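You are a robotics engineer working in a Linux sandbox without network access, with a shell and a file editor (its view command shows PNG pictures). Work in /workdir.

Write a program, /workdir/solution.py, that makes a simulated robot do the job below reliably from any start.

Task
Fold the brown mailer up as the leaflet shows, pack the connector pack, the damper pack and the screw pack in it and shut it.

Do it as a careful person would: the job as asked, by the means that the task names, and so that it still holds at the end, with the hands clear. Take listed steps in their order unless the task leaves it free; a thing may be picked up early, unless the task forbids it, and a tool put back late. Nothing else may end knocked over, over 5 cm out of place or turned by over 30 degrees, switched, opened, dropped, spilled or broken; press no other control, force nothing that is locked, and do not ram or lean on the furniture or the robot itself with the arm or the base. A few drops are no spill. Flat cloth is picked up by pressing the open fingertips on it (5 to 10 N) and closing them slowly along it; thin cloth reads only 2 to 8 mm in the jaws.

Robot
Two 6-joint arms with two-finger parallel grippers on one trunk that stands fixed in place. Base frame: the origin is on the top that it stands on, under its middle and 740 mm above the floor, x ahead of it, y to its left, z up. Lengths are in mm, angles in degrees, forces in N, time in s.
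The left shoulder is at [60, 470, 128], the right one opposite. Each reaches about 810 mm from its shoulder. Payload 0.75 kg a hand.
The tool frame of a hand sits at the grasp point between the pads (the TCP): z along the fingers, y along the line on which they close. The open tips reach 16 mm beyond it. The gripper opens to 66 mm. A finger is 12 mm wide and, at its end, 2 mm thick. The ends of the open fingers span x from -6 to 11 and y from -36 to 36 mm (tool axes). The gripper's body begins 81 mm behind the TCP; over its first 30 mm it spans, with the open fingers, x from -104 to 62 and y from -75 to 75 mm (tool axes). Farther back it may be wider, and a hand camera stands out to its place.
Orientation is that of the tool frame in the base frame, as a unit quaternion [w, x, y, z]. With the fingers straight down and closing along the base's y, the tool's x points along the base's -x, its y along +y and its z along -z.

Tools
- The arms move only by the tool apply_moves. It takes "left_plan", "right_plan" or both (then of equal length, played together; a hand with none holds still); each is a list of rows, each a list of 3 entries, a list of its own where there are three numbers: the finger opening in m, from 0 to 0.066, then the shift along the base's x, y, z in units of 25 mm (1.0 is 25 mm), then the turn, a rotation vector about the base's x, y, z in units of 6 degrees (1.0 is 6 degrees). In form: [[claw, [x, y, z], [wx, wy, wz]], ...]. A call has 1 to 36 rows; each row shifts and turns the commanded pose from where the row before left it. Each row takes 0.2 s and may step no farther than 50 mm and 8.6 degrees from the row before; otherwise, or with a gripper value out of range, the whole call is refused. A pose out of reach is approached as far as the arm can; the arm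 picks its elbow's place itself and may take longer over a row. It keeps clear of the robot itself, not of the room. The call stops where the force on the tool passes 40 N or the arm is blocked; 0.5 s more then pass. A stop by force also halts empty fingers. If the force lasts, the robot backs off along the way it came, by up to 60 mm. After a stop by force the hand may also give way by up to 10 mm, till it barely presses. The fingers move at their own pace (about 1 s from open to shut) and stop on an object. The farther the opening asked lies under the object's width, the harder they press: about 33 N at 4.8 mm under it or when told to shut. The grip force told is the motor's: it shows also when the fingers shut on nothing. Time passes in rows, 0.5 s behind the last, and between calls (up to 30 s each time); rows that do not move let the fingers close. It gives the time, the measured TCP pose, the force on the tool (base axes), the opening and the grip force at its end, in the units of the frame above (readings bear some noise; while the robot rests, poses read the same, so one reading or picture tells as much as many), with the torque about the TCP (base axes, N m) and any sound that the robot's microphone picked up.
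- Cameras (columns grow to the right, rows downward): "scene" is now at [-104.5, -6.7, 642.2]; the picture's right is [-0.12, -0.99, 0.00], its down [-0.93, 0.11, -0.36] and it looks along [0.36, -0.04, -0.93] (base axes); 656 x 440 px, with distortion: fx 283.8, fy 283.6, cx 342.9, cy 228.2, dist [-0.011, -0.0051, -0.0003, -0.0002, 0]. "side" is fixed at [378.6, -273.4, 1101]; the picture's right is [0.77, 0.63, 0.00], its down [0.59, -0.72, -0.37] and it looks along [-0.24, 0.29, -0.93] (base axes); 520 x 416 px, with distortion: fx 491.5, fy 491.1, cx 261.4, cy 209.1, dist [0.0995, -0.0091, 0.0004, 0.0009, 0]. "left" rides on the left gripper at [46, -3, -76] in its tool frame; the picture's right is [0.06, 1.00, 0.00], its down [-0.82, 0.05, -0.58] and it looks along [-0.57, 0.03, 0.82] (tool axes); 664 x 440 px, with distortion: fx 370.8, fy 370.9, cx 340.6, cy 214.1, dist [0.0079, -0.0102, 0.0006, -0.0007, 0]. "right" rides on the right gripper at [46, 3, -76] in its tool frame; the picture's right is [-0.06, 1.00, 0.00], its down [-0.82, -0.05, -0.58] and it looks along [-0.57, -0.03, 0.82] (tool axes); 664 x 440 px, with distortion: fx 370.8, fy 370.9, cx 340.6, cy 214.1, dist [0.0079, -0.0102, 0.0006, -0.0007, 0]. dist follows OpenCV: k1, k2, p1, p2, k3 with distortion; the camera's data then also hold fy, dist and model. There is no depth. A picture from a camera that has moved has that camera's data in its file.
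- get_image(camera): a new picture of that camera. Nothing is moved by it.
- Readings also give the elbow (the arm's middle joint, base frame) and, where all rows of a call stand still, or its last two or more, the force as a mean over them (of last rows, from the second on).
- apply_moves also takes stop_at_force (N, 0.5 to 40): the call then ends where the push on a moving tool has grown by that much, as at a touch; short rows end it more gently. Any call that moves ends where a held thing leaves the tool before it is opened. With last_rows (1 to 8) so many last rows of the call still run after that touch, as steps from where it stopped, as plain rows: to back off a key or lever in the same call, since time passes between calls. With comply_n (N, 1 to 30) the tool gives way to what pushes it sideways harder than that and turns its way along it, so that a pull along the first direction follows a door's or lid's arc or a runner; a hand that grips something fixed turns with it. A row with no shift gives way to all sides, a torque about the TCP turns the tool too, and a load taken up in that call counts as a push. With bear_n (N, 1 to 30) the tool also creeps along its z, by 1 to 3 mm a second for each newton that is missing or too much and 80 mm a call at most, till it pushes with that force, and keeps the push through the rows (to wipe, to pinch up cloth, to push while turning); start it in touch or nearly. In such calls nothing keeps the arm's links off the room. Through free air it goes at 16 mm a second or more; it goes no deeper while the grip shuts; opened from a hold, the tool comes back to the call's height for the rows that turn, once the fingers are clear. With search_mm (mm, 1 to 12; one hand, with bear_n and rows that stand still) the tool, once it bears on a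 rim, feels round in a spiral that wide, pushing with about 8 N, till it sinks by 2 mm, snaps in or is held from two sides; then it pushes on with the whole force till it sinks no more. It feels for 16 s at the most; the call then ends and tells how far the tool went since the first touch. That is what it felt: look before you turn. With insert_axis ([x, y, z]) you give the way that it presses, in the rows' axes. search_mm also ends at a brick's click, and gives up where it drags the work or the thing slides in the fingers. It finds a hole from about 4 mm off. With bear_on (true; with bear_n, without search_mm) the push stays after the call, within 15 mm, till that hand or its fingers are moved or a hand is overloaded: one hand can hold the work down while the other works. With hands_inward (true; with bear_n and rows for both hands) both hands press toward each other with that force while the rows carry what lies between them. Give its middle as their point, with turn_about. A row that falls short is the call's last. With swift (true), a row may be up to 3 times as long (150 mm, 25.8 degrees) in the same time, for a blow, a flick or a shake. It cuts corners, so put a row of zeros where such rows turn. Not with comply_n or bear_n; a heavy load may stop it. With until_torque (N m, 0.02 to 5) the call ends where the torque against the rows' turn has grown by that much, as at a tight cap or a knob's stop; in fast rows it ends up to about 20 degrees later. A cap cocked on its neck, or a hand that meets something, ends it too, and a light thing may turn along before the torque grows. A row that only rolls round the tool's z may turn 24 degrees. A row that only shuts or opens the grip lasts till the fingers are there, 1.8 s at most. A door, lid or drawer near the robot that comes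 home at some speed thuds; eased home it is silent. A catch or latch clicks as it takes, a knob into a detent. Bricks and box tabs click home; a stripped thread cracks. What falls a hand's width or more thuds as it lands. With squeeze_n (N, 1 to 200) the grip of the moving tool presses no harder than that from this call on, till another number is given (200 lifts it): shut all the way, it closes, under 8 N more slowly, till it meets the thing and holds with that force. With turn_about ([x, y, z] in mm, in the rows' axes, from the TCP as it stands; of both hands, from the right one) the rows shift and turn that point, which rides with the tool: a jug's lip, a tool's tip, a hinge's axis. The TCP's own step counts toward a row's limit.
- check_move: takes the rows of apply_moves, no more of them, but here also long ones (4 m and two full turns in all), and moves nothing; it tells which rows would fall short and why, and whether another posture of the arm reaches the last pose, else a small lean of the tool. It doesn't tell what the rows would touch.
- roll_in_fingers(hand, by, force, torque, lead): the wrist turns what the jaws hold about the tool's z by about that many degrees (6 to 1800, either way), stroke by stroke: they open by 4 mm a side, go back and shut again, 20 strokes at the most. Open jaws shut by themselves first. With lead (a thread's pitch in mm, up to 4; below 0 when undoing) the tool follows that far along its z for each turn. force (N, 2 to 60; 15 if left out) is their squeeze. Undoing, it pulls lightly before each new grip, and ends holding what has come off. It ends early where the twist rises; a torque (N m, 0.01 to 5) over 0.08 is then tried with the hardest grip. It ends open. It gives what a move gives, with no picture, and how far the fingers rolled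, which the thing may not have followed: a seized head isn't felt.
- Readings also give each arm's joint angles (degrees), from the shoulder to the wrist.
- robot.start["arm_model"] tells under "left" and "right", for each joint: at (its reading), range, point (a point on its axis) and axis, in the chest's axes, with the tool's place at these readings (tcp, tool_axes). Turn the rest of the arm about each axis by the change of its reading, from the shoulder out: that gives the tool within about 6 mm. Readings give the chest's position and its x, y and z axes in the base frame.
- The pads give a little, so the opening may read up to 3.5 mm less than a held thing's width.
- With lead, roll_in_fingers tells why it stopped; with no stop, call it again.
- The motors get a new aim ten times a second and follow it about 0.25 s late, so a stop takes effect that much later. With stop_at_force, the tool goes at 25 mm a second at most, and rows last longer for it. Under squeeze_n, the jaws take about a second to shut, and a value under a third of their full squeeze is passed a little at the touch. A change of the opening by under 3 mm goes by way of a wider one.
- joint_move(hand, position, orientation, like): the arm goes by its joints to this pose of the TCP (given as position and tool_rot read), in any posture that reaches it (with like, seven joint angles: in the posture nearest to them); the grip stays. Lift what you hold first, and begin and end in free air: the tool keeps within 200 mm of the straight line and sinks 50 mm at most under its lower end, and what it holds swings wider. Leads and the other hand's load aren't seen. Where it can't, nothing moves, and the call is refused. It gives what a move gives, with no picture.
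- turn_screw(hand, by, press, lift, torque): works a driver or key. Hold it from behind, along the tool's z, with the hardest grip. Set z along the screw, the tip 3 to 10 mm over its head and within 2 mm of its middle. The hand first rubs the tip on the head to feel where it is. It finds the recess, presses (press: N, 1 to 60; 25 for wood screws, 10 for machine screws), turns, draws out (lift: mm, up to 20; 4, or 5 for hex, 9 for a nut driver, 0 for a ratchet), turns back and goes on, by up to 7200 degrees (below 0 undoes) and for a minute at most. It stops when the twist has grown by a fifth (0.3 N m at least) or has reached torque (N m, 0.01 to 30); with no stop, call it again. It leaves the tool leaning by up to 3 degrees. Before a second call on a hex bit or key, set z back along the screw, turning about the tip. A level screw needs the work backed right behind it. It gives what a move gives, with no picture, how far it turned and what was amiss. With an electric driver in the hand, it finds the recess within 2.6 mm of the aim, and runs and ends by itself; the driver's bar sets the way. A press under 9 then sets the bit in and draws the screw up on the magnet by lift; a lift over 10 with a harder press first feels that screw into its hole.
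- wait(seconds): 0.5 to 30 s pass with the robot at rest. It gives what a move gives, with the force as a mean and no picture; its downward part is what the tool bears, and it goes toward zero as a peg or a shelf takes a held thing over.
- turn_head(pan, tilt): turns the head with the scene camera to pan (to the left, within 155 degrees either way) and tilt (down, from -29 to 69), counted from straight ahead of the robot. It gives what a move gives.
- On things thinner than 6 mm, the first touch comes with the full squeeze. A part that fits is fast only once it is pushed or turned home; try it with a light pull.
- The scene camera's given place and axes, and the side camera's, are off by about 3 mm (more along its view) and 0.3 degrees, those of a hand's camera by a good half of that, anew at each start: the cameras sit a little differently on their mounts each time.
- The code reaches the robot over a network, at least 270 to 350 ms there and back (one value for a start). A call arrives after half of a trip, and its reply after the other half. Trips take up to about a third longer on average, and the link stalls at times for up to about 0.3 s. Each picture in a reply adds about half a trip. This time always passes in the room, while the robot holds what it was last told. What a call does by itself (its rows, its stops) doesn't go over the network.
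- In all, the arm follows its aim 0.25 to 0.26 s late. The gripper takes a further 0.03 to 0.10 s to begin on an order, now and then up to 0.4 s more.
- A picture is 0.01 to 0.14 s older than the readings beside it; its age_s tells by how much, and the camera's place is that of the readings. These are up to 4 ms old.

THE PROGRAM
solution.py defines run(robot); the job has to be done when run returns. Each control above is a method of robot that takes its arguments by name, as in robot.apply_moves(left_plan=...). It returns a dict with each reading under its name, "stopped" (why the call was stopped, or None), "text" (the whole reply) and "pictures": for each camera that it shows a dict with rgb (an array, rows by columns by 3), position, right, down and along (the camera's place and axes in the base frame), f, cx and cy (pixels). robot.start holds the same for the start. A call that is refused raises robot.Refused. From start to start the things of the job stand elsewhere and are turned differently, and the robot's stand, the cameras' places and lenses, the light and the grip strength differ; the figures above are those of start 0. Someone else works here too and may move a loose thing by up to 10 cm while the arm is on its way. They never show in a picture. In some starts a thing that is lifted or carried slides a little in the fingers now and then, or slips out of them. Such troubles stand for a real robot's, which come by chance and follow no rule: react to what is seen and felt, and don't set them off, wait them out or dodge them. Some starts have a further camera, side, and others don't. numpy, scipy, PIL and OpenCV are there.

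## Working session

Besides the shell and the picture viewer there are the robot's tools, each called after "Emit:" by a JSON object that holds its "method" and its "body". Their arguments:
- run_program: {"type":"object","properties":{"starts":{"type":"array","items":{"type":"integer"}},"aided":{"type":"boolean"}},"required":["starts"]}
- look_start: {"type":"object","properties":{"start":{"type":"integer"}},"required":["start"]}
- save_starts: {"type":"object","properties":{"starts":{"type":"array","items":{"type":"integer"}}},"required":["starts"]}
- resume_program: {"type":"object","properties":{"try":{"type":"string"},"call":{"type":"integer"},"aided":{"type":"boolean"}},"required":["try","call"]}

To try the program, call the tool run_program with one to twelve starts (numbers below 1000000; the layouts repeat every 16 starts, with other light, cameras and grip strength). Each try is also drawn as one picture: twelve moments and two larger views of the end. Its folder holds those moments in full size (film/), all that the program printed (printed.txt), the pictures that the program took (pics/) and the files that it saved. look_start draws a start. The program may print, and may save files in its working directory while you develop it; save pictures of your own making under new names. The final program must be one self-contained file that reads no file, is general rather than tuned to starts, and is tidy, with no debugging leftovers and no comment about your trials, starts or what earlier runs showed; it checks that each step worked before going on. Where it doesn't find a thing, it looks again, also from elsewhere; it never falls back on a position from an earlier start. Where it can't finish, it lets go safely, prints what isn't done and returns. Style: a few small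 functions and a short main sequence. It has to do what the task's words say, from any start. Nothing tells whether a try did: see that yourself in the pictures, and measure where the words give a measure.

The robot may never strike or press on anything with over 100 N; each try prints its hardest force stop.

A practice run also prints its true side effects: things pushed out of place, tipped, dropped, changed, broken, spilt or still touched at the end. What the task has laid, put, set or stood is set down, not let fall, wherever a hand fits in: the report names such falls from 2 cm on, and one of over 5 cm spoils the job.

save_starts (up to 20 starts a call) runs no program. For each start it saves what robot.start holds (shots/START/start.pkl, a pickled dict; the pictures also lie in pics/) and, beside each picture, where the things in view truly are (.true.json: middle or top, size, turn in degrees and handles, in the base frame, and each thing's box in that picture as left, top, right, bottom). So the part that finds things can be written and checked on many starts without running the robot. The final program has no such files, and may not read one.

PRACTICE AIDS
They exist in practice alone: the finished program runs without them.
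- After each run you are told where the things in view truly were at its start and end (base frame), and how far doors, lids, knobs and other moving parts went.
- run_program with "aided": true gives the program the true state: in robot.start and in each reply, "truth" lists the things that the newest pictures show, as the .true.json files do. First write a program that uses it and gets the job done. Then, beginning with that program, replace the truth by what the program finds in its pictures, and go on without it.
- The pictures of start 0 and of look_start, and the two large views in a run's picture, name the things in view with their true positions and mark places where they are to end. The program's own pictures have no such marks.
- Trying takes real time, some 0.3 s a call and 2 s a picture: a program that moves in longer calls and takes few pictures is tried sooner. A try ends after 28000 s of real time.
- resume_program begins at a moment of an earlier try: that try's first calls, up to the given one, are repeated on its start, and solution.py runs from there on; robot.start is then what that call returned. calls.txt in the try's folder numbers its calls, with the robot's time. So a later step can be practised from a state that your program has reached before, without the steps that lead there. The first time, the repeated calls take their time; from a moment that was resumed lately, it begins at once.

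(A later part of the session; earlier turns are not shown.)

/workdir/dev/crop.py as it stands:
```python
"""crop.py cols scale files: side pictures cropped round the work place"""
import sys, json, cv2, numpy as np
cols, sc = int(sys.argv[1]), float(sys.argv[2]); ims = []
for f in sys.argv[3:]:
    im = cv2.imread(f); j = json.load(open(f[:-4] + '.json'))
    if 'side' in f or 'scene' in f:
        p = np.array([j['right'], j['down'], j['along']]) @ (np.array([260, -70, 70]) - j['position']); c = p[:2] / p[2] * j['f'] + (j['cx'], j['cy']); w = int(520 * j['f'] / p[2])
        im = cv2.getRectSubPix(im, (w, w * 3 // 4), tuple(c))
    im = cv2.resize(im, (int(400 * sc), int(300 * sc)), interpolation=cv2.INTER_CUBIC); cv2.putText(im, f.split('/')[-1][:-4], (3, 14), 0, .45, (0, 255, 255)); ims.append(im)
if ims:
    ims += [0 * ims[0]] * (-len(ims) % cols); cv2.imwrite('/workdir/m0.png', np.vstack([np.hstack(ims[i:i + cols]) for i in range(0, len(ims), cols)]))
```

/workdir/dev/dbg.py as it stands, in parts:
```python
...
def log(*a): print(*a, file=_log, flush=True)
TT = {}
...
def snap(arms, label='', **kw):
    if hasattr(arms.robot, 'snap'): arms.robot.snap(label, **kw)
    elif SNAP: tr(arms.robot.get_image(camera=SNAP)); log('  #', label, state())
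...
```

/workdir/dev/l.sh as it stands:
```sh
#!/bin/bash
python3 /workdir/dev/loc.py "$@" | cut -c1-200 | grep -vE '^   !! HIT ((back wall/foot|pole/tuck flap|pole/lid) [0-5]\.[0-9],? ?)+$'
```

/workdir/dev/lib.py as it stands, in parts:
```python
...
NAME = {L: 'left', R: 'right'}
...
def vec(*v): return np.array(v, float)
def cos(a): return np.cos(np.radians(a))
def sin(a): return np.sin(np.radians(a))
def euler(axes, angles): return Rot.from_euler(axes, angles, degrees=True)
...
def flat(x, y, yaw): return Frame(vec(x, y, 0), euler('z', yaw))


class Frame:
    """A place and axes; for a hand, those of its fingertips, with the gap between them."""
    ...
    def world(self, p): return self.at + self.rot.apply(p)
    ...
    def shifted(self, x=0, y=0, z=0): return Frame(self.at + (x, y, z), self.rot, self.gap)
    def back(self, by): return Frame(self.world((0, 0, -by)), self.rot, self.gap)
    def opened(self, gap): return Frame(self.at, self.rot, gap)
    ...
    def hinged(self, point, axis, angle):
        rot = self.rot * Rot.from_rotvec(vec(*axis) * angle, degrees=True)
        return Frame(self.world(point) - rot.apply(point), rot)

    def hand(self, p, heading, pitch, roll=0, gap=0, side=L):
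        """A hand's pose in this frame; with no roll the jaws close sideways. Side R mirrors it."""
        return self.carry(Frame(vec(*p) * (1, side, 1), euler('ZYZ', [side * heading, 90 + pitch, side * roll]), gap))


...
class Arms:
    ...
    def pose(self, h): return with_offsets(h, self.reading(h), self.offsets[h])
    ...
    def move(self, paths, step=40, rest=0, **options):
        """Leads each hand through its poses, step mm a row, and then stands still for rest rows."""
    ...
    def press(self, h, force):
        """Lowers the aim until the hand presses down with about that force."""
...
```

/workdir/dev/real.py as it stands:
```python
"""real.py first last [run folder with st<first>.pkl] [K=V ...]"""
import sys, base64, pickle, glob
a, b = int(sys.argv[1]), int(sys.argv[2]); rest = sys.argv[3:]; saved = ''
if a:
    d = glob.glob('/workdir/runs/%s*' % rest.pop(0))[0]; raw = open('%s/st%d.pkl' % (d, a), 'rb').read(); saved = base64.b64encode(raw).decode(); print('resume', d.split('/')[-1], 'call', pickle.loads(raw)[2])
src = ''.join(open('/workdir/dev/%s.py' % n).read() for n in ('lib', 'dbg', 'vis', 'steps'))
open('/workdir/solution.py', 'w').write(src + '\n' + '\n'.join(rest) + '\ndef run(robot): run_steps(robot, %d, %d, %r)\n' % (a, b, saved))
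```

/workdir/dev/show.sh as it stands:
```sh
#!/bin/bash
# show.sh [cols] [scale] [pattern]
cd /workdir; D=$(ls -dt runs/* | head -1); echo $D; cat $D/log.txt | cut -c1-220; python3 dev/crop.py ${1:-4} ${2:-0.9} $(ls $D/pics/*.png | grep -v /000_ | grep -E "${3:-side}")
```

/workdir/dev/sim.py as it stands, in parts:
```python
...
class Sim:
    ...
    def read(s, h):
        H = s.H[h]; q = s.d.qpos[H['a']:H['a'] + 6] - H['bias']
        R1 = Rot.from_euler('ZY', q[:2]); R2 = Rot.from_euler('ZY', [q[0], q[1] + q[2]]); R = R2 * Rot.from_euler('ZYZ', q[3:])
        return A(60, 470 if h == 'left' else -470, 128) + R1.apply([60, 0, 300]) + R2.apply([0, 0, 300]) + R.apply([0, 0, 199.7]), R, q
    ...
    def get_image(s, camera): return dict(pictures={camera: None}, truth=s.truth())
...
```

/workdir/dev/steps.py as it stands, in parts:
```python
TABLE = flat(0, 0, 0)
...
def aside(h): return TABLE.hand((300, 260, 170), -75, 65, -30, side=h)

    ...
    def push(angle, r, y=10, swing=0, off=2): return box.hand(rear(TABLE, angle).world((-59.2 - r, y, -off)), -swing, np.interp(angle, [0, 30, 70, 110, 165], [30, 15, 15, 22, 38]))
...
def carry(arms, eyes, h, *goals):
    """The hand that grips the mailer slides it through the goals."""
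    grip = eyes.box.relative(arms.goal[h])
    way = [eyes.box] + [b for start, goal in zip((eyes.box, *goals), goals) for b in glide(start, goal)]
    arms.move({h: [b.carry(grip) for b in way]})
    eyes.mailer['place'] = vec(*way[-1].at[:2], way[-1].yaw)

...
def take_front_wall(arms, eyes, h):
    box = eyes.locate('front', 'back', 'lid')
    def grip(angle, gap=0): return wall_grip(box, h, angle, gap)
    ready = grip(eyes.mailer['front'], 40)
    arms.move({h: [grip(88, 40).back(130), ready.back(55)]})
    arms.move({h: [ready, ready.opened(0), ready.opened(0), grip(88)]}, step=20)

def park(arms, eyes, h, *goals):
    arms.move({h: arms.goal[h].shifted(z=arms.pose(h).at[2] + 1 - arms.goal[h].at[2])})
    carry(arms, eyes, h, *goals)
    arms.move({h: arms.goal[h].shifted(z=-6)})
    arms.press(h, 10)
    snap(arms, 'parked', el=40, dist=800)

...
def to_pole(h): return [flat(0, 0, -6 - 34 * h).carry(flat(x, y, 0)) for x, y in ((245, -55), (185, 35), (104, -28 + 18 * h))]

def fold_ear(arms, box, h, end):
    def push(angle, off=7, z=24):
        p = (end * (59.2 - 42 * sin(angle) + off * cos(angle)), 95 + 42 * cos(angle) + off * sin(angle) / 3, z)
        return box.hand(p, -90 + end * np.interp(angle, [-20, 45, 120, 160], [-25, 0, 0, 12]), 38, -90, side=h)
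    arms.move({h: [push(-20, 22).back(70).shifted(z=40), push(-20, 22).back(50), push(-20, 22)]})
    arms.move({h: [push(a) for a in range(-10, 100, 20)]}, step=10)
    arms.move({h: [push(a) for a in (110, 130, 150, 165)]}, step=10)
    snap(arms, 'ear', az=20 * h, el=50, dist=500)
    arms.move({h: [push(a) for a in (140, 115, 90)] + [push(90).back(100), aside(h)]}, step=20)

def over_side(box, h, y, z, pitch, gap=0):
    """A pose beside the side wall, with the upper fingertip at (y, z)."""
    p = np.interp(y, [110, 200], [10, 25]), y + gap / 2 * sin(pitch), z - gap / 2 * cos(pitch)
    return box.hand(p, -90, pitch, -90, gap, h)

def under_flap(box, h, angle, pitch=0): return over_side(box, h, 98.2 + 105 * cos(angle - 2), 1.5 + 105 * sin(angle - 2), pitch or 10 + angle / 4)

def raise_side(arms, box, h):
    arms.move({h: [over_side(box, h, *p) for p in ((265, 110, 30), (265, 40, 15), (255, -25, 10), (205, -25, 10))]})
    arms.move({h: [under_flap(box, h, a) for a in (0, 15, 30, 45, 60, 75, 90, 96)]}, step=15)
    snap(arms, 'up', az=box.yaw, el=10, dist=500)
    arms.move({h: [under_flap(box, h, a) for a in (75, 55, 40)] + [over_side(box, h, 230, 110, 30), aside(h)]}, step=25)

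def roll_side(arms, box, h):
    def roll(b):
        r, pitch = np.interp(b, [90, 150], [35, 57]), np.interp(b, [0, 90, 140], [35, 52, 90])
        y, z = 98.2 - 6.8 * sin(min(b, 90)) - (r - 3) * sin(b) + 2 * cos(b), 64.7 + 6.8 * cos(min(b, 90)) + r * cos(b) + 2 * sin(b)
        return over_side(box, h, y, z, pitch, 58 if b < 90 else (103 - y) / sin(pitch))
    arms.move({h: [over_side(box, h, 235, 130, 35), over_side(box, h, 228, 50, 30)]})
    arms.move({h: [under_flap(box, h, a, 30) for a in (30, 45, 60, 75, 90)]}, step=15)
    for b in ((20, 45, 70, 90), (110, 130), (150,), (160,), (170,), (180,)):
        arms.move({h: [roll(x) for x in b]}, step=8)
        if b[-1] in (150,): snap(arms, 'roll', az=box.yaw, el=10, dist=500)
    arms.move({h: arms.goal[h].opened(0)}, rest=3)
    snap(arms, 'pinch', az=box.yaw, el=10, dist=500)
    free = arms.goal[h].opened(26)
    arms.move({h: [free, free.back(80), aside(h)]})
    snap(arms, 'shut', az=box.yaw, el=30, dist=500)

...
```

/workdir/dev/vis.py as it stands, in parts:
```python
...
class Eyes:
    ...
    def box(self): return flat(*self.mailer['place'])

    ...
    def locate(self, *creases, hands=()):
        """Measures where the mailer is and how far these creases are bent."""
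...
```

Emit:
{"method": "resume_program", "body": {"try": "026_start6", "call": 85, "aided": true}}

```text
start 6: the program ran to its end; ended at 220 s after 19 calls; force stops 0; side effects: none; picture: runs/027_start6/film.png
truly, at the start (base frame, mm): brown mailer middle [165.0, -93.0, 2.0], turned 75.0 degrees; connector pack middle [130.0, 284.0, 28.0], turned 84.0 degrees; brown mailer inside top [161.0, -92.0, 3.0], turned 75.0 degrees; damper pack middle [209.0, 277.0, 23.0], turned 89.0 degrees; screw pack middle [52.0, 291.0, 22.0], turned 79.0 degrees; parts board middle [127.0, 284.0, 6.0], turned 85.0 degrees; brown mailer left front ear middle [219.0, -234.0, 2.0], turned to -0.0 degrees (shut 90.0, open 0.0); brown mailer left inner wall middle [112.0, -285.0, 2.0], turned to 0.0 degrees (shut 90.0, open 0.0); brown mailer left wall top middle [121.0, -252.0, 2.0], turned to 0.0 degrees (shut 90.0, open 0.0); brown mailer left outer wall middle [130.0, -219.0, 2.0], turned to -0.0 degrees (shut 90.0, open 0.0); brown mailer right inner wall middle [218.0, 99.0, 2.0], turned to 0.0 degrees (shut 90.0, open 0.0); brown mailer front wall middle [252.0, -117.0, 2.0], turned to 0.0 degrees (shut 90.0, open 0.0); brown mailer right wall top middle [209.0, 66.0, 2.0], turned to 0.0 degrees (shut 90.0, open 0.0)
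truly, at the end (base frame, mm): brown mailer middle [244.0, -8.0, 2.0], turned 102.0 degrees; connector pack middle [130.0, 284.0, 28.0], turned 84.0 degrees; brown mailer inside top [240.0, -9.0, 3.0], turned 102.0 degrees; damper pack middle [209.0, 277.0, 23.0], turned 89.0 degrees; screw pack middle [52.0, 291.0, 22.0], turned 79.0 degrees; brown mailer left lid wing middle [198.0, -131.0, 121.0], turned to 0.8 degrees (shut 90.0, open 0.0); brown mailer left inner wall middle [286.0, -202.0, 3.0], turned to 0.0 degrees (shut 90.0, open 0.0); brown mailer left wall top middle [279.0, -169.0, 2.0], turned to 0.0 degrees (shut 90.0, open 0.0); brown mailer left front ear middle [331.0, -113.0, 31.0], turned to -0.7 degrees (shut 90.0, open 0.0); brown mailer left back ear middle [212.0, -139.0, 32.0], turned to -0.9 degrees (shut 90.0, open 0.0); brown mailer left outer wall middle [271.0, -135.0, 2.0], turned to 0.7 degrees (shut 90.0, open 0.0); brown mailer right wall top middle [223.0, 85.0, 65.0], turned to 77.4 degrees (shut 90.0, open 0.0); brown mailer right front ear middle [259.0, 93.0, 35.0], turned to 89.7 degrees (shut 90.0, open 0.0); brown mailer right lid wing middle [151.0, 85.0, 121.0], turned to 0.4 degrees (shut 90.0, open 0.0); brown mailer right outer wall middle [223.0, 88.0, 33.0], turned to 89.7 degrees (shut 90.0, open 0.0); brown mailer right inner wall middle [224.0, 81.0, 35.0], turned to 101.8 degrees (shut 90.0, open 0.0)
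truly, parts that move: brown mailer left front ear turns from 90 (shut) to 0 (open) degrees: -0 at the start, -0.8 to -0 on the way, -0.7 at the end; brown mailer left inner wall turns from 90 (shut) to 0 (open) degrees: 0 at the start, 0 to 0 on the way, 0 at the end; brown mailer left wall top turns from 90 (shut) to 0 (open) degrees: 0 at the start, 0 to 0 on the way, 0 at the end; brown mailer left outer wall turns from 90 (shut) to 0 (open) degrees: -0 at the start, -0 to 0.8 on the way, 0.7 at the end; brown mailer right inner wall turns from 90 (shut) to 0 (open) degrees: 0 at the start, 0 to 108.9 on the way, 101.8 at the end; brown mailer front wall turns from 90 (shut) to 0 (open) degrees: 0 at the start, 0 to 90.9 on the way, 86.8 at the end; brown mailer right wall top turns from 90 (shut) to 0 (open) degrees: 0 at the start, 0 to 99.3 on the way, 77.4 at the end; brown mailer left back ear turns from 90 (shut) to 0 (open) degrees: 1.3 at the start, -4.4 to 1.3 on the way, -0.9 at the end
```

```bash
cd /workdir/dev; ./show.sh
```

```text
runs/027_start6
== 8 roll call 85 Lbe=85 Lfe=91 Low=44 Lwt=6 bw=89 fw=91 lid=-13 box=82,-74,2/-43/0
  see 0 [ 83.3 -74.3 -43. ] err [ 1.3 -0.3 -0. ] bw 82(90) lid -2(-13) Low 41(44) q 0.93
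184 l(27 229 51) e(1 0 1) r0 F(1 0 2) g0 | Low=40 Lwt=1
187 l(12 105 102) e(1 2 -4) r1 F(1 1 -3) g0 | Lbe=89 Liw=2 Low=86 Lwt=3 box=81,-74,2/-43/0
191 l(14 82 53) e(2 -1 4) r0 F(-2 1 3) g56 | Liw=12 Low=90 Lwt=74 bw=91
193 l(13 78 36) e(1 -2 4) r1 F(-2 1 1) g49 | Liw=26 Lwt=99
195 l(11 81 21) e(0 -3 4) r1 F(-3 2 2) g40 | Liw=48
  # roll 
196 l(12 85 15) e(0 -3 3) r0 F(2 -2 2) g30 | Liw=59
198 l(12 86 14) e(-1 -7 5) r1 F(3 -4 3) g26 | Liw=64 Lwt=97 box=81,-73,2/-43/0
199 l(12 88 15) e(0 -8 7) r1 F(2 -6 7) g20 | Liw=85 Lwt=82
206 l(12 94 15) e(0 -3 8) r1 F(0 -2 5) g9 | Liw=109 Lwt=71 fw=89
  # pinch 
210 l(-67 393 169) e(0 0 -1) r0 F(3 1 1) g0 | Liw=103
  # shut 
212 r(60 -55 31) e(4 2 -1) r1 F(2 1 -2) g2 | box=79,-76,2/-43/0
215 r(60 -56 33) e(0 -1 1) r1 F(-3 -2 1) g2 | fw=87 box=243,-10,3/13/1
216 r(62 -54 32) e(2 2 6) r1 F(-2 -1 9) g2 | box=244,-8,2/12/0
  # parked 
220 r(4 -258 168) e(1 0 -2) r0 F(2 1 1) g0 | Lwt=77
== end call 104 Lbe=90 Lfe=90 Liw=102 Low=90 Lwt=77 bw=90 fw=87 lid=-13 box=244,-8,2/12/0
```

```bash
cd /workdir/dev; python3 - <<'E'
s=open('steps.py').read()
s=s.replace("""    arms.move({h: [free, free.back(80), aside(h)]})
""","""    log(arms.now['text'], list(arms.now))
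    top = box.hand((10, 92, 66), -90, 90, -90, 0, h)
    arms.move({h: [free, free.back(70), top.shifted(z=15)]})
    arms.move({h: top.shifted(z=-4)}, step=8)
    arms.press(h, 12)
    arms.press(h, 20)
    log(arms.now['text'])
    arms.move({h: [top.shifted(z=15), box.hand((10, 30, 90), -90, 110, -90, 66, h)]})
    arms.robot.get_image(camera=NAME[h])
    arms.move({h: aside(h)})
""")
open('steps.py','w').write(s)
E
python3 real.py 8 8 026
```

```text
resume 026_start6 call 85
```

```bash
cd /workdir/dev; sed -i 's/box.hand((10, 30, 90), -90, 110, -90, 66, h)/box.hand((30, 80, 110), -90, 90, -90, 66, h)/' steps.py; ./l.sh 8 8 | grep -E '!!|=='; python3 real.py 8 8 026; grep -il -E 'click|sound' /workdir/runs/027_start6/*.txt; cat /workdir/runs/027_start6/calls.txt | tail -22
```

```text
== 8 roll Lbe=79 Lfe=88 Low=33 bw=86 fw=90 lid=-15 box=81,-78,2/-42/0
   !! HIT back wall/foot 0.9, pole/tuck flap 0.2 | sound: a click
== end Lbe=90 Lfe=90 Liw=90 Low=90 Lwt=90 bw=83 fw=83 lid=-24 box=243,-5,1/12/0
resume 026_start6 call 85
83 178.8 s apply_moves
84 179.8 s apply_moves
85 180.2 s get_image
86 180.7 s get_image
87 183.9 s apply_moves
88 187.0 s apply_moves
89 190.7 s apply_moves
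90 193.3 s apply_moves
91 194.6 s apply_moves
92 194.9 s get_image
93 196.2 s apply_moves
94 197.7 s apply_moves
95 198.8 s apply_moves
96 205.6 s apply_moves
97 205.9 s get_image
98 210.4 s apply_moves
99 210.7 s get_image
100 211.9 s apply_moves
101 214.6 s apply_moves
102 215.6 s apply_moves
103 216.0 s get_image
104 219.8 s apply_moves
```

Emit:
{"method": "resume_program", "body": {"try": "026_start6", "call": 85, "aided": true}}

```text
start 6: the program ran to its end; ended at 226 s after 26 calls; force stops 0; side effects: none; picture: runs/028_start6/film.png
truly, at the start (base frame, mm): brown mailer middle [165.0, -93.0, 2.0], turned 75.0 degrees; connector pack middle [130.0, 284.0, 28.0], turned 84.0 degrees; brown mailer inside top [161.0, -92.0, 3.0], turned 75.0 degrees; damper pack middle [209.0, 277.0, 23.0], turned 89.0 degrees; screw pack middle [52.0, 291.0, 22.0], turned 79.0 degrees; parts board middle [127.0, 284.0, 6.0], turned 85.0 degrees; brown mailer left front ear middle [219.0, -234.0, 2.0], turned to -0.0 degrees (shut 90.0, open 0.0); brown mailer left inner wall middle [112.0, -285.0, 2.0], turned to 0.0 degrees (shut 90.0, open 0.0); brown mailer left wall top middle [121.0, -252.0, 2.0], turned to 0.0 degrees (shut 90.0, open 0.0); brown mailer left outer wall middle [130.0, -219.0, 2.0], turned to -0.0 degrees (shut 90.0, open 0.0); brown mailer right inner wall middle [218.0, 99.0, 2.0], turned to 0.0 degrees (shut 90.0, open 0.0); brown mailer front wall middle [252.0, -117.0, 2.0], turned to 0.0 degrees (shut 90.0, open 0.0); brown mailer right wall top middle [209.0, 66.0, 2.0], turned to 0.0 degrees (shut 90.0, open 0.0)
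truly, at the end (base frame, mm): brown mailer middle [247.0, -8.0, 2.0], turned 102.0 degrees; connector pack middle [130.0, 284.0, 28.0], turned 84.0 degrees; brown mailer inside top [243.0, -9.0, 3.0], turned 102.0 degrees; damper pack middle [209.0, 277.0, 23.0], turned 89.0 degrees; screw pack middle [52.0, 291.0, 22.0], turned 79.0 degrees; brown mailer left lid wing middle [202.0, -131.0, 121.0], turned to 0.7 degrees (shut 90.0, open 0.0); brown mailer left inner wall middle [289.0, -203.0, 3.0], turned to 0.0 degrees (shut 90.0, open 0.0); brown mailer left wall top middle [282.0, -170.0, 2.0], turned to 0.0 degrees (shut 90.0, open 0.0); brown mailer left back ear middle [215.0, -139.0, 32.0], turned to -0.9 degrees (shut 90.0, open 0.0); brown mailer left front ear middle [332.0, -114.0, 32.0], turned to -0.7 degrees (shut 90.0, open 0.0); brown mailer left outer wall middle [274.0, -135.0, 2.0], turned to 0.6 degrees (shut 90.0, open 0.0); brown mailer right wall top middle [227.0, 85.0, 65.0], turned to 90.4 degrees (shut 90.0, open 0.0); brown mailer right front ear middle [260.0, 92.0, 33.0], turned to 89.5 degrees (shut 90.0, open 0.0); brown mailer right lid wing middle [155.0, 85.0, 121.0], turned to 0.4 degrees (shut 90.0, open 0.0); brown mailer right outer wall middle [226.0, 88.0, 33.0], turned to 89.6 degrees (shut 90.0, open 0.0); parts board middle [127.0, 284.0, 6.0], turned 85.0 degrees
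truly, parts that move: brown mailer left front ear turns from 90 (shut) to 0 (open) degrees: -0 at the start, -0.7 to -0 on the way, -0.7 at the end; brown mailer left inner wall turns from 90 (shut) to 0 (open) degrees: 0 at the start, 0 to 0 on the way, 0 at the end; brown mailer left wall top turns from 90 (shut) to 0 (open) degrees: 0 at the start, 0 to 0 on the way, 0 at the end; brown mailer left outer wall turns from 90 (shut) to 0 (open) degrees: -0 at the start, -0.2 to 0.6 on the way, 0.6 at the end; brown mailer right inner wall turns from 90 (shut) to 0 (open) degrees: 0 at the start, 0 to 109.3 on the way, 89 at the end; brown mailer front wall turns from 90 (shut) to 0 (open) degrees: 0 at the start, 0 to 90.9 on the way, 87.4 at the end; brown mailer right wall top turns from 90 (shut) to 0 (open) degrees: 0 at the start, 0 to 99 on the way, 90.4 at the end; brown mailer back wall turns from 90 (shut) to 0 (open) degrees: 89.4 at the start, 89.4 to 91.2 on the way, 91.2 at the end
```

```bash
cd /workdir/dev; ./show.sh 2 1.6 'left|side' | tail -62; D=$(ls -dt /workdir/runs/* | head -1); python3 crop.py 2 1.6 $(ls $D/pics/*.png | tail -4)
```

```text
200 l(12 88 15) e(0 -9 8) r1 F(3 -5 7) g21 | Liw=83 Lwt=84
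202 l(12 94 15) e(0 -3 7) r1 F(-2 0 2) g8 | Liw=109 Lwt=71 fw=89
  # pinch 
clock: 202.1
left_position: [158.0, -14.8, 30.2]
left_tool_rot: [0.014, 0.383, 0.923, 0.0]
left_wrist_force: [-1.5, 0.8, 2.2]
left_mean force: [-1.46, 0.16, 4.23]
left_wrist_torque: [-0.07, -0.08, -0.01]
left_finger_gap: 8.3
left_finger_force: 26.9
left_joint angles: [79.1, 33.3, 0.0, 79.4, -1.4, 66.4, 34.5]
left_elbow: [101.2, 259.0, 345.9]
right_position: [86.7, -154.7, 48.0]
right_tool_rot: [0.189, -0.393, 0.893, 0.107]
right_wrist_force: [3.0, -3.9, 17.3]
right_mean force: [2.27, -4.86, 17.52]
right_wrist_torque: [-0.17, -0.18, -0.25]
right_finger_gap: 2.2
right_finger_force: 27.4
right_joint angles: [95.5, -5.9, 0.0, 138.7, -32.2, 32.3, 73.2]
right_elbow: [57.0, -442.0, 433.0]
left joints allow a turn about the tool's z of: [210.0, -140.0]
chest position: [-0.0, -0.1, 128.0]
chest axes: [[1.0, 0.0, 0.0001], [0.0, 1.0, -0.0001], [-0.0001, 0.0001, 1.0]]
head pan, tilt: [0.0, 63.1] ['stopped', 'text', 'clock', 'left_position', 'left_tool_rot', 'left_wrist_force', 'left_mean force', 'left_wrist_torque', 'left_finger_gap', 'left_finger_force', 'left_joint angles', 'left_el
205 l(13 95 78) e(0 2 -3) r1 F(-1 1 -2) g0 | Liw=101 Lwt=79
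   !! heard: click, click
207 l(13 92 67) e(1 0 5) r0 F(-1 0 13) g0 | Liw=97 Lwt=82
208 l(13 92 67) e(1 0 10) r1 F(-3 3 18) g0 | Liw=92 Lwt=87
209 l(13 92 67) e(1 -1 12) r1 F(-3 3 18) g0 | Lwt=89
210 l(13 92 66) e(1 0 13) r1 F(-5 4 20) g0 | Liw=89 Lwt=91
clock: 209.8
left_position: [157.7, -16.4, 81.4]
left_tool_rot: [0.014, 0.379, 0.925, 0.0]
left_wrist_force: [-0.8, 6.3, 20.0]
left_wrist_torque: [0.29, 0.1, -0.02]
left_finger_gap: 0.0
left_finger_force: 21.0
left_joint angles: [79.2, 30.3, 0.0, 74.3, -1.3, 74.5, 34.9]
left_elbow: [98.2, 271.1, 357.0]
right_position: [87.0, -154.6, 48.0]
right_tool_rot: [0.189, -0.393, 0.893, 0.107]
right_wrist_force: [2.2, -5.5, 17.7]
right_wrist_torque: [-0.12, -0.11, -0.22]
right_finger_gap: 2.1
right_finger_force: 26.6
right_joint angles: [95.5, -5.9, 0.0, 138.7, -32.3, 32.2, 73.3]
right_elbow: [57.0, -442.0, 433.0]
left joints allow a turn about the tool's z of: [210.0, -140.0]
chest position: [-0.0, -0.1, 128.0]
chest axes: [[1.0, 0.0, 0.0002], [0.0, 1.0, -0.0001], [-0.0002, 0.0001, 1.0]]
head pan, tilt: [0.0, 63.1]
212 l(33 83 111) e(1 2 1) r0 F(-4 4 -1) g66 | 
215 l(-68 394 169) e(-1 1 -1) r0 F(2 0 1) g0 | 
  # shut 
217 r(60 -55 32) e(4 2 0) r1 F(2 1 -2) g2 | box=79,-76,2/-43/0
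220 r(60 -55 32) e(1 -2 0) r0 F(-2 -3 1) g2 | box=245,-12,2/13/0
221 r(61 -54 32) e(3 1 6) r1 F(-1 -3 12) g2 | fw=87 box=247,-9,2/12/0
  # parked 
225 r(0 -259 169) e(0 -2 -1) r1 F(3 0 0) g0 | box=247,-8,2/12/0
== end call 111 Lbe=90 Lfe=90 Liw=89 Low=90 Lwt=90 bw=91 fw=87 lid=-13 box=247,-8,2/12/0
```

View /workdir/m0.png

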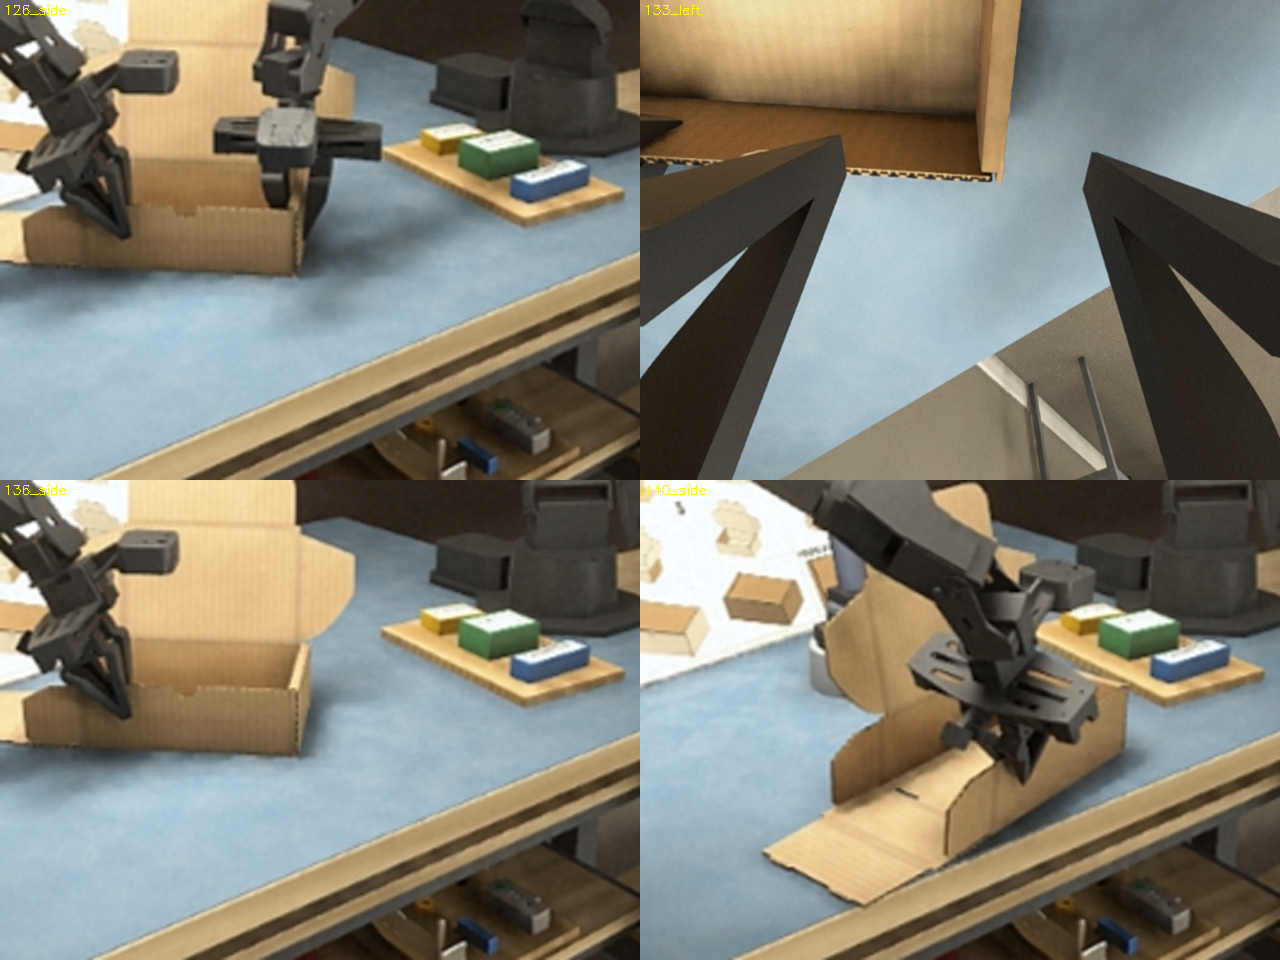

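```bash
cd /workdir/dev; cp steps.py steps2.py; python3 - <<'E'
s=open('steps.py').read()
a=s.index('def raise_side')
new='''def raise_side(arms, eyes, h):
    park(arms, eyes, -h, flat(eyes.edge - 58, -60, -25 * h))
    box = eyes.locate('back', 'lid')
    arms.move({h: [over_side(box, h, *p) for p in ((265, 110, 30), (265, 40, 15), (255, -25, 10), (205, -25, 10))]})
    arms.move({h: [under_flap(box, h, a) for a in (0, 15, 30, 45, 60, 75, 90, 96)]}, step=15)
    snap(arms, 'up', az=box.yaw, el=10, dist=500)

def square_at_pole(arms, eyes):
    box = eyes.box
    arms.move({L: [under_flap(box, L, a) for a in (75, 55, 40)] + [over_side(box, L, 230, 110, 30), aside(L)]}, step=25)
    park(arms, eyes, R, *to_pole(L))
    box = eyes.locate('back', 'lid', ('outer', L))
    arms.move({L: [over_side(box, L, 235, 130, 35), over_side(box, L, 228, 50, 30)]})
    arms.move({L: [under_flap(box, L, a, 30) for a in (30, 45, 60, 75, 90)]}, step=15)

def roll_side(arms, eyes, h):
    box = eyes.box
    def roll(b):
        r, pitch = np.interp(b, [90, 150], [35, 57]), np.interp(b, [0, 90, 140], [35, 52, 90])
        y, z = 98.2 - 6.8 * sin(min(b, 90)) - (r - 3) * sin(b) + 2 * cos(b), 64.7 + 6.8 * cos(min(b, 90)) + r * cos(b) + 2 * sin(b)
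        return over_side(box, h, y, z, pitch, 58 if b < 90 else (103 - y) / sin(pitch))
    for b in ((20, 45, 70, 90), (110, 130, 150), (160,), (170, 180)):
        arms.move({h: [roll(x) for x in b]}, step=8)
    arms.move({h: arms.goal[h].opened(0)}, rest=3)
    free = arms.goal[h].opened(26)
    top = box.hand((5, 93, 66), -90, 90, -90, 0, h)
    arms.move({h: [free, free.back(75), top.shifted(z=15)]})
    arms.move({h: top.shifted(z=-4)}, step=8)
    arms.press(h, 20)
    arms.move({h: [top.shifted(z=25), aside(h)]})
    snap(arms, 'shut', az=box.yaw, el=30, dist=500)

def let_go(arms, h):
    free = Frame(arms.pose(h).at, arms.goal[h].rot)
    arms.move({h: [free, free.opened(30), free.opened(30).back(70), aside(h)]})

def ears(arms, eyes, h):
    take_front_wall(arms, eyes, -h)
    park(arms, eyes, -h, flat(250, -70, -25 * h))
    box = eyes.locate('back', 'lid')
    fold_ear(arms, box, h, 1)
    fold_ear(arms, box, h, -1)

def hand_over(arms, eyes):
    park(arms, eyes, R, flat(240, -20, 10))
    let_go(arms, R)

def lid_at(box, angle): return box.carry(Frame(vec(-59.2, 0, 64.3), euler('y', angle)))

def bend_tuck(arms, eyes):
    box, lean = eyes.locate('lid'), eyes.mailer['lid']
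    def grip(lid, tuck, gap=0): return lid_at(box, lid).hinged((0, 0, 113), (0, 1, 0), tuck).hand((0, 64, 140), -90, 0, 0, gap, R)
    ready = grip(lean, eyes.mailer['tuck'], 60)
    arms.move({R: [ready.back(110), ready.back(40)]})
    arms.move({R: [ready, ready.opened(0)]}, step=15, rest=2)
    arms.move({R: [grip(lean, a) for a in (20, 40, 60, 80, 100, 122)]})
    snap(arms, 'tuck', az=box.yaw - 40, el=25)
    arms.move({R: [grip(lean, a) for a in (100, 80, 60)]})
    free = arms.goal[R].opened(40)
    arms.move({R: [free, free.back(110), aside(R)]})

def bend_wing(arms, eyes, h):
    box = eyes.locate('lid', 'tuck')
    lid = lid_at(box, eyes.mailer['lid'])
    def roll(b, r=43):
        turn, x = np.interp(b, [0, 90, 140], [45, 58, 90]), r * sin(b) - 2 * cos(b)
        gap = 58 if b < 90 else (x + 4) / sin(turn)
        return lid.hand((x - gap / 2 * sin(turn), 87 + r * cos(b) + 2 * sin(b) - gap / 2 * cos(turn), 50), -turn, 15, 0, gap, h)
    arms.move({h: [roll(-25).back(40).shifted(*box.rot.apply((0, 70 * h, 30))), roll(-25).back(25), roll(-25)]})
    for b in ((0, 20, 45), (70, 90), (110, 130, 150), (165, 180)):
        arms.move({h: [roll(x) for x in b]}, step=10)
        if b[-1] in (90,): snap(arms, 'wing', az=box.yaw + 20 * h, el=50)
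    arms.move({h: arms.goal[h].opened(0)}, rest=3)
    snap(arms, 'flat', az=box.yaw + 20 * h, el=50)
    arms.move({h: [roll(b) for b in (160, 140, 120, 100)] + [roll(100).opened(66).shifted(*box.rot.apply((4, 60 * h, 0))), aside(h)]}, step=15)

def wing_left(arms, eyes):
    let_go(arms, L)
    take_front_wall(arms, eyes, R)
    park(arms, eyes, R, flat(260, -60, -25))
    bend_wing(arms, eyes, L)
    park(arms, eyes, R, flat(235, -30, 35))
    let_go(arms, R)

PACKS = {'cp': (70, 52, 32, -45), 'dp': (90, 28, 22, 5), 'sp': (60, 40, 20, 48)}
def pack(arms, eyes):
    for name, (length, width, height, y) in PACKS.items():
        box = eyes.locate('lid')
        found = flat(*TT[name]['centre'][:2], TT[name]['yaw'] % 180).shifted(z=12)
        grip = TABLE.hand((0, 0, height - 14), 180, 75, 180)
        over = found.carry(grip).opened(66)
        arms.move({L: [over.shifted(z=100), over.shifted(z=30)]})
        arms.move({L: [over, over.opened(0)]}, step=10, rest=2)
        down = box.carry(Frame(vec(-4, y, 3), euler('x', y / 9))).carry(grip)
        arms.move({L: [arms.goal[L].shifted(z=85), down.shifted(*box.rot.apply((70, 100 - y, 90))), down.shifted(*box.rot.apply((50, 0, 85))), down.shifted(z=80)]})
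        arms.move({L: down}, step=10)
        snap(arms, name, az=box.yaw - 30, el=40)
        free = down.opened(width + 6)
        arms.move({L: [free, free, free.shifted(z=75), free.shifted(*box.rot.apply((60, 0, 95))), aside(L)]}, step=20)
        log(TT[name])

def shut_lid(arms, eyes):
    box, lean = eyes.locate('lid', 'tuck'), eyes.mailer['lid']
    def astride(angle, gap=None):
        gap, pitch = gap or np.interp(angle, [0, 45, 68, 76], [52, 38, 38, 60]), np.interp(angle, [-20, 45, 68, 90], [80, 66, 66, 15])
        return lid_at(box, angle).hand((-2 + gap / 2 * sin(pitch), 0, 88 + gap / 2 * cos(pitch)), 0, pitch, -90, gap)
    stop = box.hand((-64, 0, 28), 30, 30)
    start = astride(lean - 3, 60)
    arms.move({L: [Frame(box.world((60, 90, 270)), start.rot, 60), start.back(90)]})
    arms.move({L: start}, step=10)
    snap(arms, 'start', az=box.yaw - 80, el=10)
    for a in (0, 10, 20, 30, 45):
        arms.move({L: astride(a)}, step=8)
    snap(arms, 'wings', az=box.yaw - 80, el=10)
    arms.move({R: [stop.back(70).shifted(*box.rot.apply((0, -90, 60))), stop.back(40), stop]}, step=25)
    for a in (55, 62, 68, 76, 84, 92):
        arms.move({L: astride(a)}, step=8)
        if a in (62, 68, 76): snap(arms, 'tuck', az=box.yaw - 80, el=10)
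    arms.press(L, 10)
    arms.move({L: [arms.goal[L].shifted(z=50), aside(L)], R: [stop.back(40), stop.back(70).shifted(z=100), aside(R)]}, step=20)
    snap(arms, 'end', az=box.yaw - 40, el=25)

def side(f, h):
    g = lambda arms, eyes: f(arms, eyes, h)
    g.__name__ = f.__name__ + NAME[h]
    return g

STEPS = [survey, tow_to_edge, raise_front_wall, raise_back_wall, side(ears, L), side(raise_side, L), square_at_pole, side(roll_side, L), hand_over,
         side(ears, R), side(raise_side, R), side(roll_side, R), bend_tuck, side(bend_wing, R), wing_left, pack, shut_lid]
'''
open('steps.py','w').write(s[:a]+new)
E
./l.sh 4 11 | grep -E '!!|==|TROU|Err'; ./l.sh 12 14
```

```text
== 4 earsleft bw=70 fw=68 lid=-23 box=294,-149,1/-90/0
   !! joints {1: array([-32.8,  62.3,  24.5, -51.3, 104.3,   9.7])}
   !! left row 6 out of reach: far
TROUBLE a move was cut short
== end bw=56 fw=87 lid=-25 box=251,-69,1/-25/0
== 12 bend_tuck Lbe=90 Lfe=90 Liw=90 Low=89 Lwt=90 Rbe=82 Rfe=87 bw=83 fw=87 lid=-22 box=278,-62,1/25/0
205 r(-112 -104 194) e(0 0 0) r0 F(3 -2 -2) g60 | box=278,-62,2/25/0
208 r(-113 -64 192) e(0 1 -2) r1 F(2 1 -3) g0 | fw=91 lid=-20 tf=2 box=279,-61,6/25/4
212 r(-62 -66 174) e(3 3 10) r3 F(1 2 15) g2 | Rlw=-19 fw=88 lid=4 tf=102 box=270,-63,2/23/0
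215 r(-84 -68 188) e(1 1 -2) r0 F(3 0 1) g0 | Rlw=-7 fw=90 lid=-9 tf=53 box=278,-59,4/24/2
220 r(-66 -190 170) e(0 0 0) r0 F(4 -1 1) g0 | fw=87 tf=51 box=279,-60,2/25/0
== 13 bend_wingright Lbe=90 Lfe=90 Liw=90 Low=89 Lwt=90 Rbe=81 Rfe=87 Rlw=-7 bw=83 fw=87 lid=-8 tf=51 box=279,-60,2/25/0
   !! joints {-1: array([  39.1,   -5.9,  168.6,  148. ,   66.6, -177.2])}
   !! right row 18 out of reach: limit [  35.8   -8.9  170.5  144.3   66.6 -176. ]
225 r(-125 -123 115) e(-18 -17 7) r1 F(-1 -6 1) g58 | box=279,-59,2/25/0
TROUBLE a move was cut short
== end Lbe=90 Lfe=90 Liw=90 Low=89 Lwt=90 Rbe=81 Rfe=87 Rlw=-6 bw=83 fw=87 lid=-8 tf=51 box=279,-59,2/25/0
```

```bash
cd /workdir/dev; python3 - <<'E'
s=open('steps.py').read()
s=s.replace("[push(-20, 22).back(70).shifted(z=40), push(-20, 22).back(50), push(-20, 22)]","[push(-20, 22).back(20).shifted(z=60), push(-20, 22).back(20), push(-20, 22)]")
s=s.replace("flat(250, -70, -25 * h)","flat(240, -70, -25 * h)")
s=s.replace(".hand((0, 64, 140), -90, 0, 0, gap, R)",".hand((0, 60, 143), -90, 30, 0, gap, R)")
s=s.replace("""def bend_tuck(arms, eyes):
""","""def bend_tuck(arms, eyes):
    park(arms, eyes, L, flat(270, -10, 25))
""")
open('steps.py','w').write(s)
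E
./l.sh 4 11 | grep -E '!!|==|TROU|Err'; ./l.sh 12 14
```

```text
== 4 earsleft bw=70 fw=68 lid=-23 box=294,-149,1/-90/0
== 5 raise_sideleft Lbe=79 Lfe=88 bw=67 fw=88 lid=-24 box=242,-69,1/-25/0
== 6 square_at_pole Lbe=90 Lfe=90 Liw=3 Low=90 Lwt=4 bw=59 fw=87 lid=-24 box=279,-60,1/-25/0
== 7 roll_sideleft Lbe=89 Lfe=89 Liw=2 Low=86 Lwt=3 bw=87 fw=89 lid=-16 box=81,-77,1/-41/0
   !! HIT back wall/foot 0.7, pole/tuck flap 0.3 | sound: a click
== 8 hand_over Lbe=90 Lfe=90 Liw=90 Low=90 Lwt=90 bw=89 fw=89 lid=-17 box=81,-76,1/-41/0
== 9 earsright Lbe=90 Lfe=90 Liw=90 Low=90 Lwt=90 bw=83 fw=83 lid=-24 box=232,-24,1/12/0
   !! HIT right cam/left lid wing 0.2
== 10 raise_sideright Lbe=90 Lfe=90 Liw=90 Low=89 Lwt=91 Rbe=83 Rfe=88 bw=83 fw=88 lid=-24 box=239,-69,1/25/0
== 11 roll_sideright Lbe=90 Lfe=90 Liw=90 Low=89 Lwt=90 Rbe=90 Rfe=90 Riw=4 Row=90 Rwt=5 bw=83 fw=88 lid=-23 box=280,-60,1/24/0
   !! sound: a click
== end Lbe=90 Lfe=90 Liw=90 Low=89 Lwt=91 Rbe=90 Rfe=90 Riw=90 Row=90 Rwt=90 bw=83 fw=87 lid=-23 box=281,-61,2/25/0
== 12 bend_tuck Lbe=90 Lfe=90 Liw=90 Low=89 Lwt=91 Rbe=90 Rfe=90 Riw=90 Row=90 Rwt=90 bw=83 fw=87 lid=-23 box=281,-61,2/25/0
223 l(61 54 33) e(-1 0 0) r0 F(-1 0 -1) g2 | box=280,-59,2/25/0
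225 l(61 54 34) e(0 -1 1) r0 F(-2 -4 0) g2 | box=270,-9,2/25/1
226 l(61 54 32) e(0 -1 5) r0 F(-1 6 14) g2 | box=270,-8,1/25/0
230 r(-125 -95 213) e(0 0 0) r0 F(-2 -2 2) g60 | 
233 r(-115 -58 194) e(2 0 -1) r0 F(-3 -2 -4) g1 | fw=90 lid=-18 box=271,-9,5/25/3
237 r(-71 -61 170) e(1 -3 7) r1 F(1 -1 5) g2 | fw=88 lid=-7 tf=113 box=270,-12,1/24/0
240 r(-85 -58 191) e(1 -2 -1) r0 F(1 -5 3) g1 | bw=85 lid=-12 tf=52 box=271,-12,4/25/1
244 r(-79 -238 170) e(0 0 0) r0 F(3 -1 1) g0 | lid=-22 box=271,-11,4/25/2
== 13 bend_wingright Lbe=90 Lfe=90 Liw=90 Low=89 Lwt=91 Rbe=90 Rfe=90 Riw=90 Row=90 Rwt=90 bw=84 fw=89 lid=-22 tf=52 box=271,-11,4/25/2
   !! joints {-1: array([ 59.3,  17.3, 164.4, 171.3,  94.4, 164.1])}
252 r(-138 -206 128) e(-23 -101 33) r28 F(-1 -4 3) g52 | box=271,-11,3/25/1
255 r(-116 -105 95) e(0 0 0) r0 F(1 -3 -5) g58 | 
   !! joints {-1: array([ 45.4,   9.8, 155.7, 150.5,  78.1, 169.1])}
257 r(-81 -96 112) e(-1 0 0) r0 F(-3 1 -3) g58 | Rlw=3 bw=92 lid=-6 box=276,-11,4/27/2
   !! joints {-1: array([ 46. ,   8.9, 149.1, 143.4,  71. , 173.1])}
259 r(-66 -73 118) e(0 0 0) r0 F(-1 -2 -3) g55 | Rlw=1 lid=13 box=275,-10,4/26/2
   !! joints {-1: array([  37.5,   10.7,  134.3,  104. ,   67. , -168.9])}
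267 r(-66 -66 117) e(8 -17 3) r92 F(-1 1 -3) g50 | lid=7 box=275,-10,3/26/2
   !! right row 10 out of reach: limit [  40.2    8.6  142.4  122.4   67.2 -178.6]
270 r(-68 -63 118) e(8 -16 4) r21 F(-2 0 -3) g48 | lid=12 box=276,-10,4/27/2
TROUBLE a move was cut short
== end Lbe=90 Lfe=90 Liw=90 Low=89 Lwt=90 Rbe=90 Rfe=90 Riw=90 Rlw=2 Row=90 Rwt=90 bw=92 fw=90 lid=12 tf=52 box=276,-10,4/27/2
```

```bash
cd /workdir/dev; python3 - <<'E'
s=open('steps.py').read()
a=s.index('def bend_wing'); b=s.index('PACKS = ')
s=s[:a]+'''def stand_at_pole(arms, eyes):
    park(arms, eyes, L, flat(0, 0, 12).carry(flat(180, -15, 0)), flat(0, 0, 12).carry(flat(110, -15, 0)))
    let_go(arms, L)

def wings_in(arms, eyes):
    box, lean = eyes.locate('lid', 'tuck'), eyes.mailer['lid']
    def grip(h, lid, wing, gap=0): return lid_at(box, lid).hinged((0, 87 * h, 0), (0, 0, -h), wing).hand((0, 115, 66), -90, 44 - 14 * h, 0, gap, h)
    ready = {h: grip(h, lean, 0, 50) for h in NAME}
    arms.move({h: [ready[h].back(100), ready[h].back(50)] for h in NAME})
    arms.move({h: [ready[h], ready[h].opened(0)] for h in NAME}, step=15, rest=2)
    snap(arms, 'pinched', az=box.yaw, el=30)
    arms.move({h: [grip(h, lean, a) for a in (20, 40, 60, 80, 96)] for h in NAME})
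    snap(arms, 'bent', az=box.yaw - 50, el=30)
    for a in (0, 10, 20, 30):
        arms.move({h: grip(h, a, 95) for h in NAME}, step=10)
    snap(arms, 'in', az=box.yaw + 70, el=20)
    free = arms.goal[L].opened(20)
    arms.move({L: [free, free.back(50), free.back(50).shifted(y=120, z=50)]})
    arms.move({R: [grip(R, a, 94) for a in (38, 46)]}, step=10)
    free = arms.goal[R].opened(20)
    arms.move({R: [free, free.back(50), free.back(50).shifted(y=-120, z=50)]})
    arms.move({h: aside(h) for h in NAME})

'''+s[b:]
a=s.index('def shut_lid'); b=s.index('def side(')
s=s[:a]+'''def shut_lid(arms, eyes):
    box, lean = eyes.locate('lid', 'tuck'), eyes.mailer['lid']
    def astride(angle, gap=None):
        gap, pitch = gap or np.interp(angle, [68, 76], [38, 60]), np.interp(angle, [68, 90], [66, 15])
        return lid_at(box, angle).hand((-2 + gap / 2 * sin(pitch), 10, 88 + gap / 2 * cos(pitch)), 0, pitch, -90, gap)
    start = astride(lean, 64)
    arms.move({L: [start.back(70).shifted(y=100, z=30), start.back(70)]})
    arms.move({L: start}, step=10)
    snap(arms, 'start', az=box.yaw - 80, el=10)
    arms.move({L: astride(lean + 5)}, step=8)
    for a in (55, 62, 68, 76, 84, 92):
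        arms.move({L: astride(a)}, step=8)
        if a in (55, 62, 68, 76): snap(arms, 'tuck', az=box.yaw - 80, el=10)
    arms.press(L, 10)
    arms.move({L: [arms.goal[L].shifted(z=50), aside(L)]}, step=20)
    snap(arms, 'end', az=box.yaw - 40, el=25)

'''+s[b:]
s=s.replace("side(bend_wing, R), wing_left, pack, shut_lid","stand_at_pole, pack, wings_in, shut_lid")
open('steps.py','w').write(s)
E
./l.sh 13 16
```

```text
== 13 stand_at_pole Lbe=90 Lfe=90 Liw=90 Low=89 Lwt=91 Rbe=90 Rfe=90 Riw=90 Row=90 Rwt=90 bw=84 fw=89 lid=-22 tf=52 box=271,-11,4/25/2
245 l(60 53 32) e(0 0 0) r0 F(-1 0 -2) g2 | lid=-24 box=270,-6,3/25/1
   !! HIT back wall/foot 0.5, lid/pole 0.2
248 l(60 54 33) e(3 0 0) r0 F(2 -3 -3) g2 | lid=-18 box=115,12,2/13/1
   !! HIT back wall/foot 0.9, lid/pole 0.2
249 l(60 54 31) e(3 0 4) r1 F(3 9 18) g2 | box=114,12,1/12/0
252 l(233 203 170) e(0 0 0) r0 F(-1 -2 -3) g0 | fw=83 box=114,13,1/12/0
== 14 pack Lbe=90 Lfe=90 Liw=90 Low=90 Lwt=90 Rbe=90 Rfe=90 Riw=90 Row=90 Rwt=90 bw=84 fw=83 lid=-18 tf=52 box=114,13,1/12/0
257 l(69 263 60) e(0 0 0) r0 F(1 2 4) g66 | 
   !! HIT back wall/foot 0.3, lid/pole 0.1
260 l(69 263 30) e(0 0 0) r0 F(2 8 18) g51 | 
   !! HIT back wall/foot 0.2, lid/pole 0.1
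265 l(-4 -42 105) e(0 1 4) r0 F(0 -2 0) g51 | 
   !! HIT back wall/foot 0.1, lid/pole 0.1, base/connector pack 5.0
267 l(-4 -43 23) e(0 1 2) r0 F(2 2 10) g51 | 
   !! HIT back wall/foot 0.3, lid/pole 0.1, base/connector pack 4.8
274 l(233 203 170) e(0 0 0) r0 F(2 -3 1) g0 | 
{'name': 'connector pack', 'centre': [119.0, -31.0, 19.0], 'yaw': 12.0, 'tilt': 0}
   !! HIT back wall/foot 0.1, lid/pole 0.1, base/connector pack 0.1
279 l(145 239 50) e(0 0 0) r0 F(1 2 3) g66 | 
   !! HIT back wall/foot 0.1, lid/pole 0.1, base/connector pack 0.1
282 l(145 239 20) e(0 0 0) r0 F(1 5 13) g27 | 
   !! HIT back wall/foot 0.1, lid/pole 0.1, base/connector pack 0.1
286 l(-4 6 95) e(0 1 4) r0 F(1 -2 0) g27 | 
   !! HIT back wall/foot 0.1, lid/pole 0.1, base/connector pack 7.8
289 l(-4 5 20) e(0 0 9) r0 F(2 6 18) g27 | 
   !! HIT back wall/foot 0.6, lid/pole 0.1, base/connector pack 8.4, base/damper pack 0.1
295 l(233 204 170) e(0 0 0) r0 F(2 -4 1) g0 | box=114,12,1/12/0
{'name': 'damper pack', 'centre': [109.0, 17.0, 14.0], 'yaw': 12.0, 'tilt': 0}
   !! joints {1: array([ -93.4,  -39.1,  157.8,   -0.6,   46.4, -177.7])}
   !! left row 17 out of reach: limit [ -93.4  -47.   146.5   -0.3   64.5 -178.3] | HIT back wall/foot 0.2, lid/pole 0.1, base/connector pack 0.1, base/damper pack 0.1
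299 l(0 284 119) e(7 -2 71) r4 F(1 -5 2) g66 | 
TROUBLE a move was cut short
== end Lbe=90 Lfe=90 Liw=90 Low=90 Lwt=90 Rbe=90 Rfe=90 Riw=90 Row=90 Rwt=90 bw=84 fw=83 lid=-19 tf=52 box=114,12,1/12/0
```

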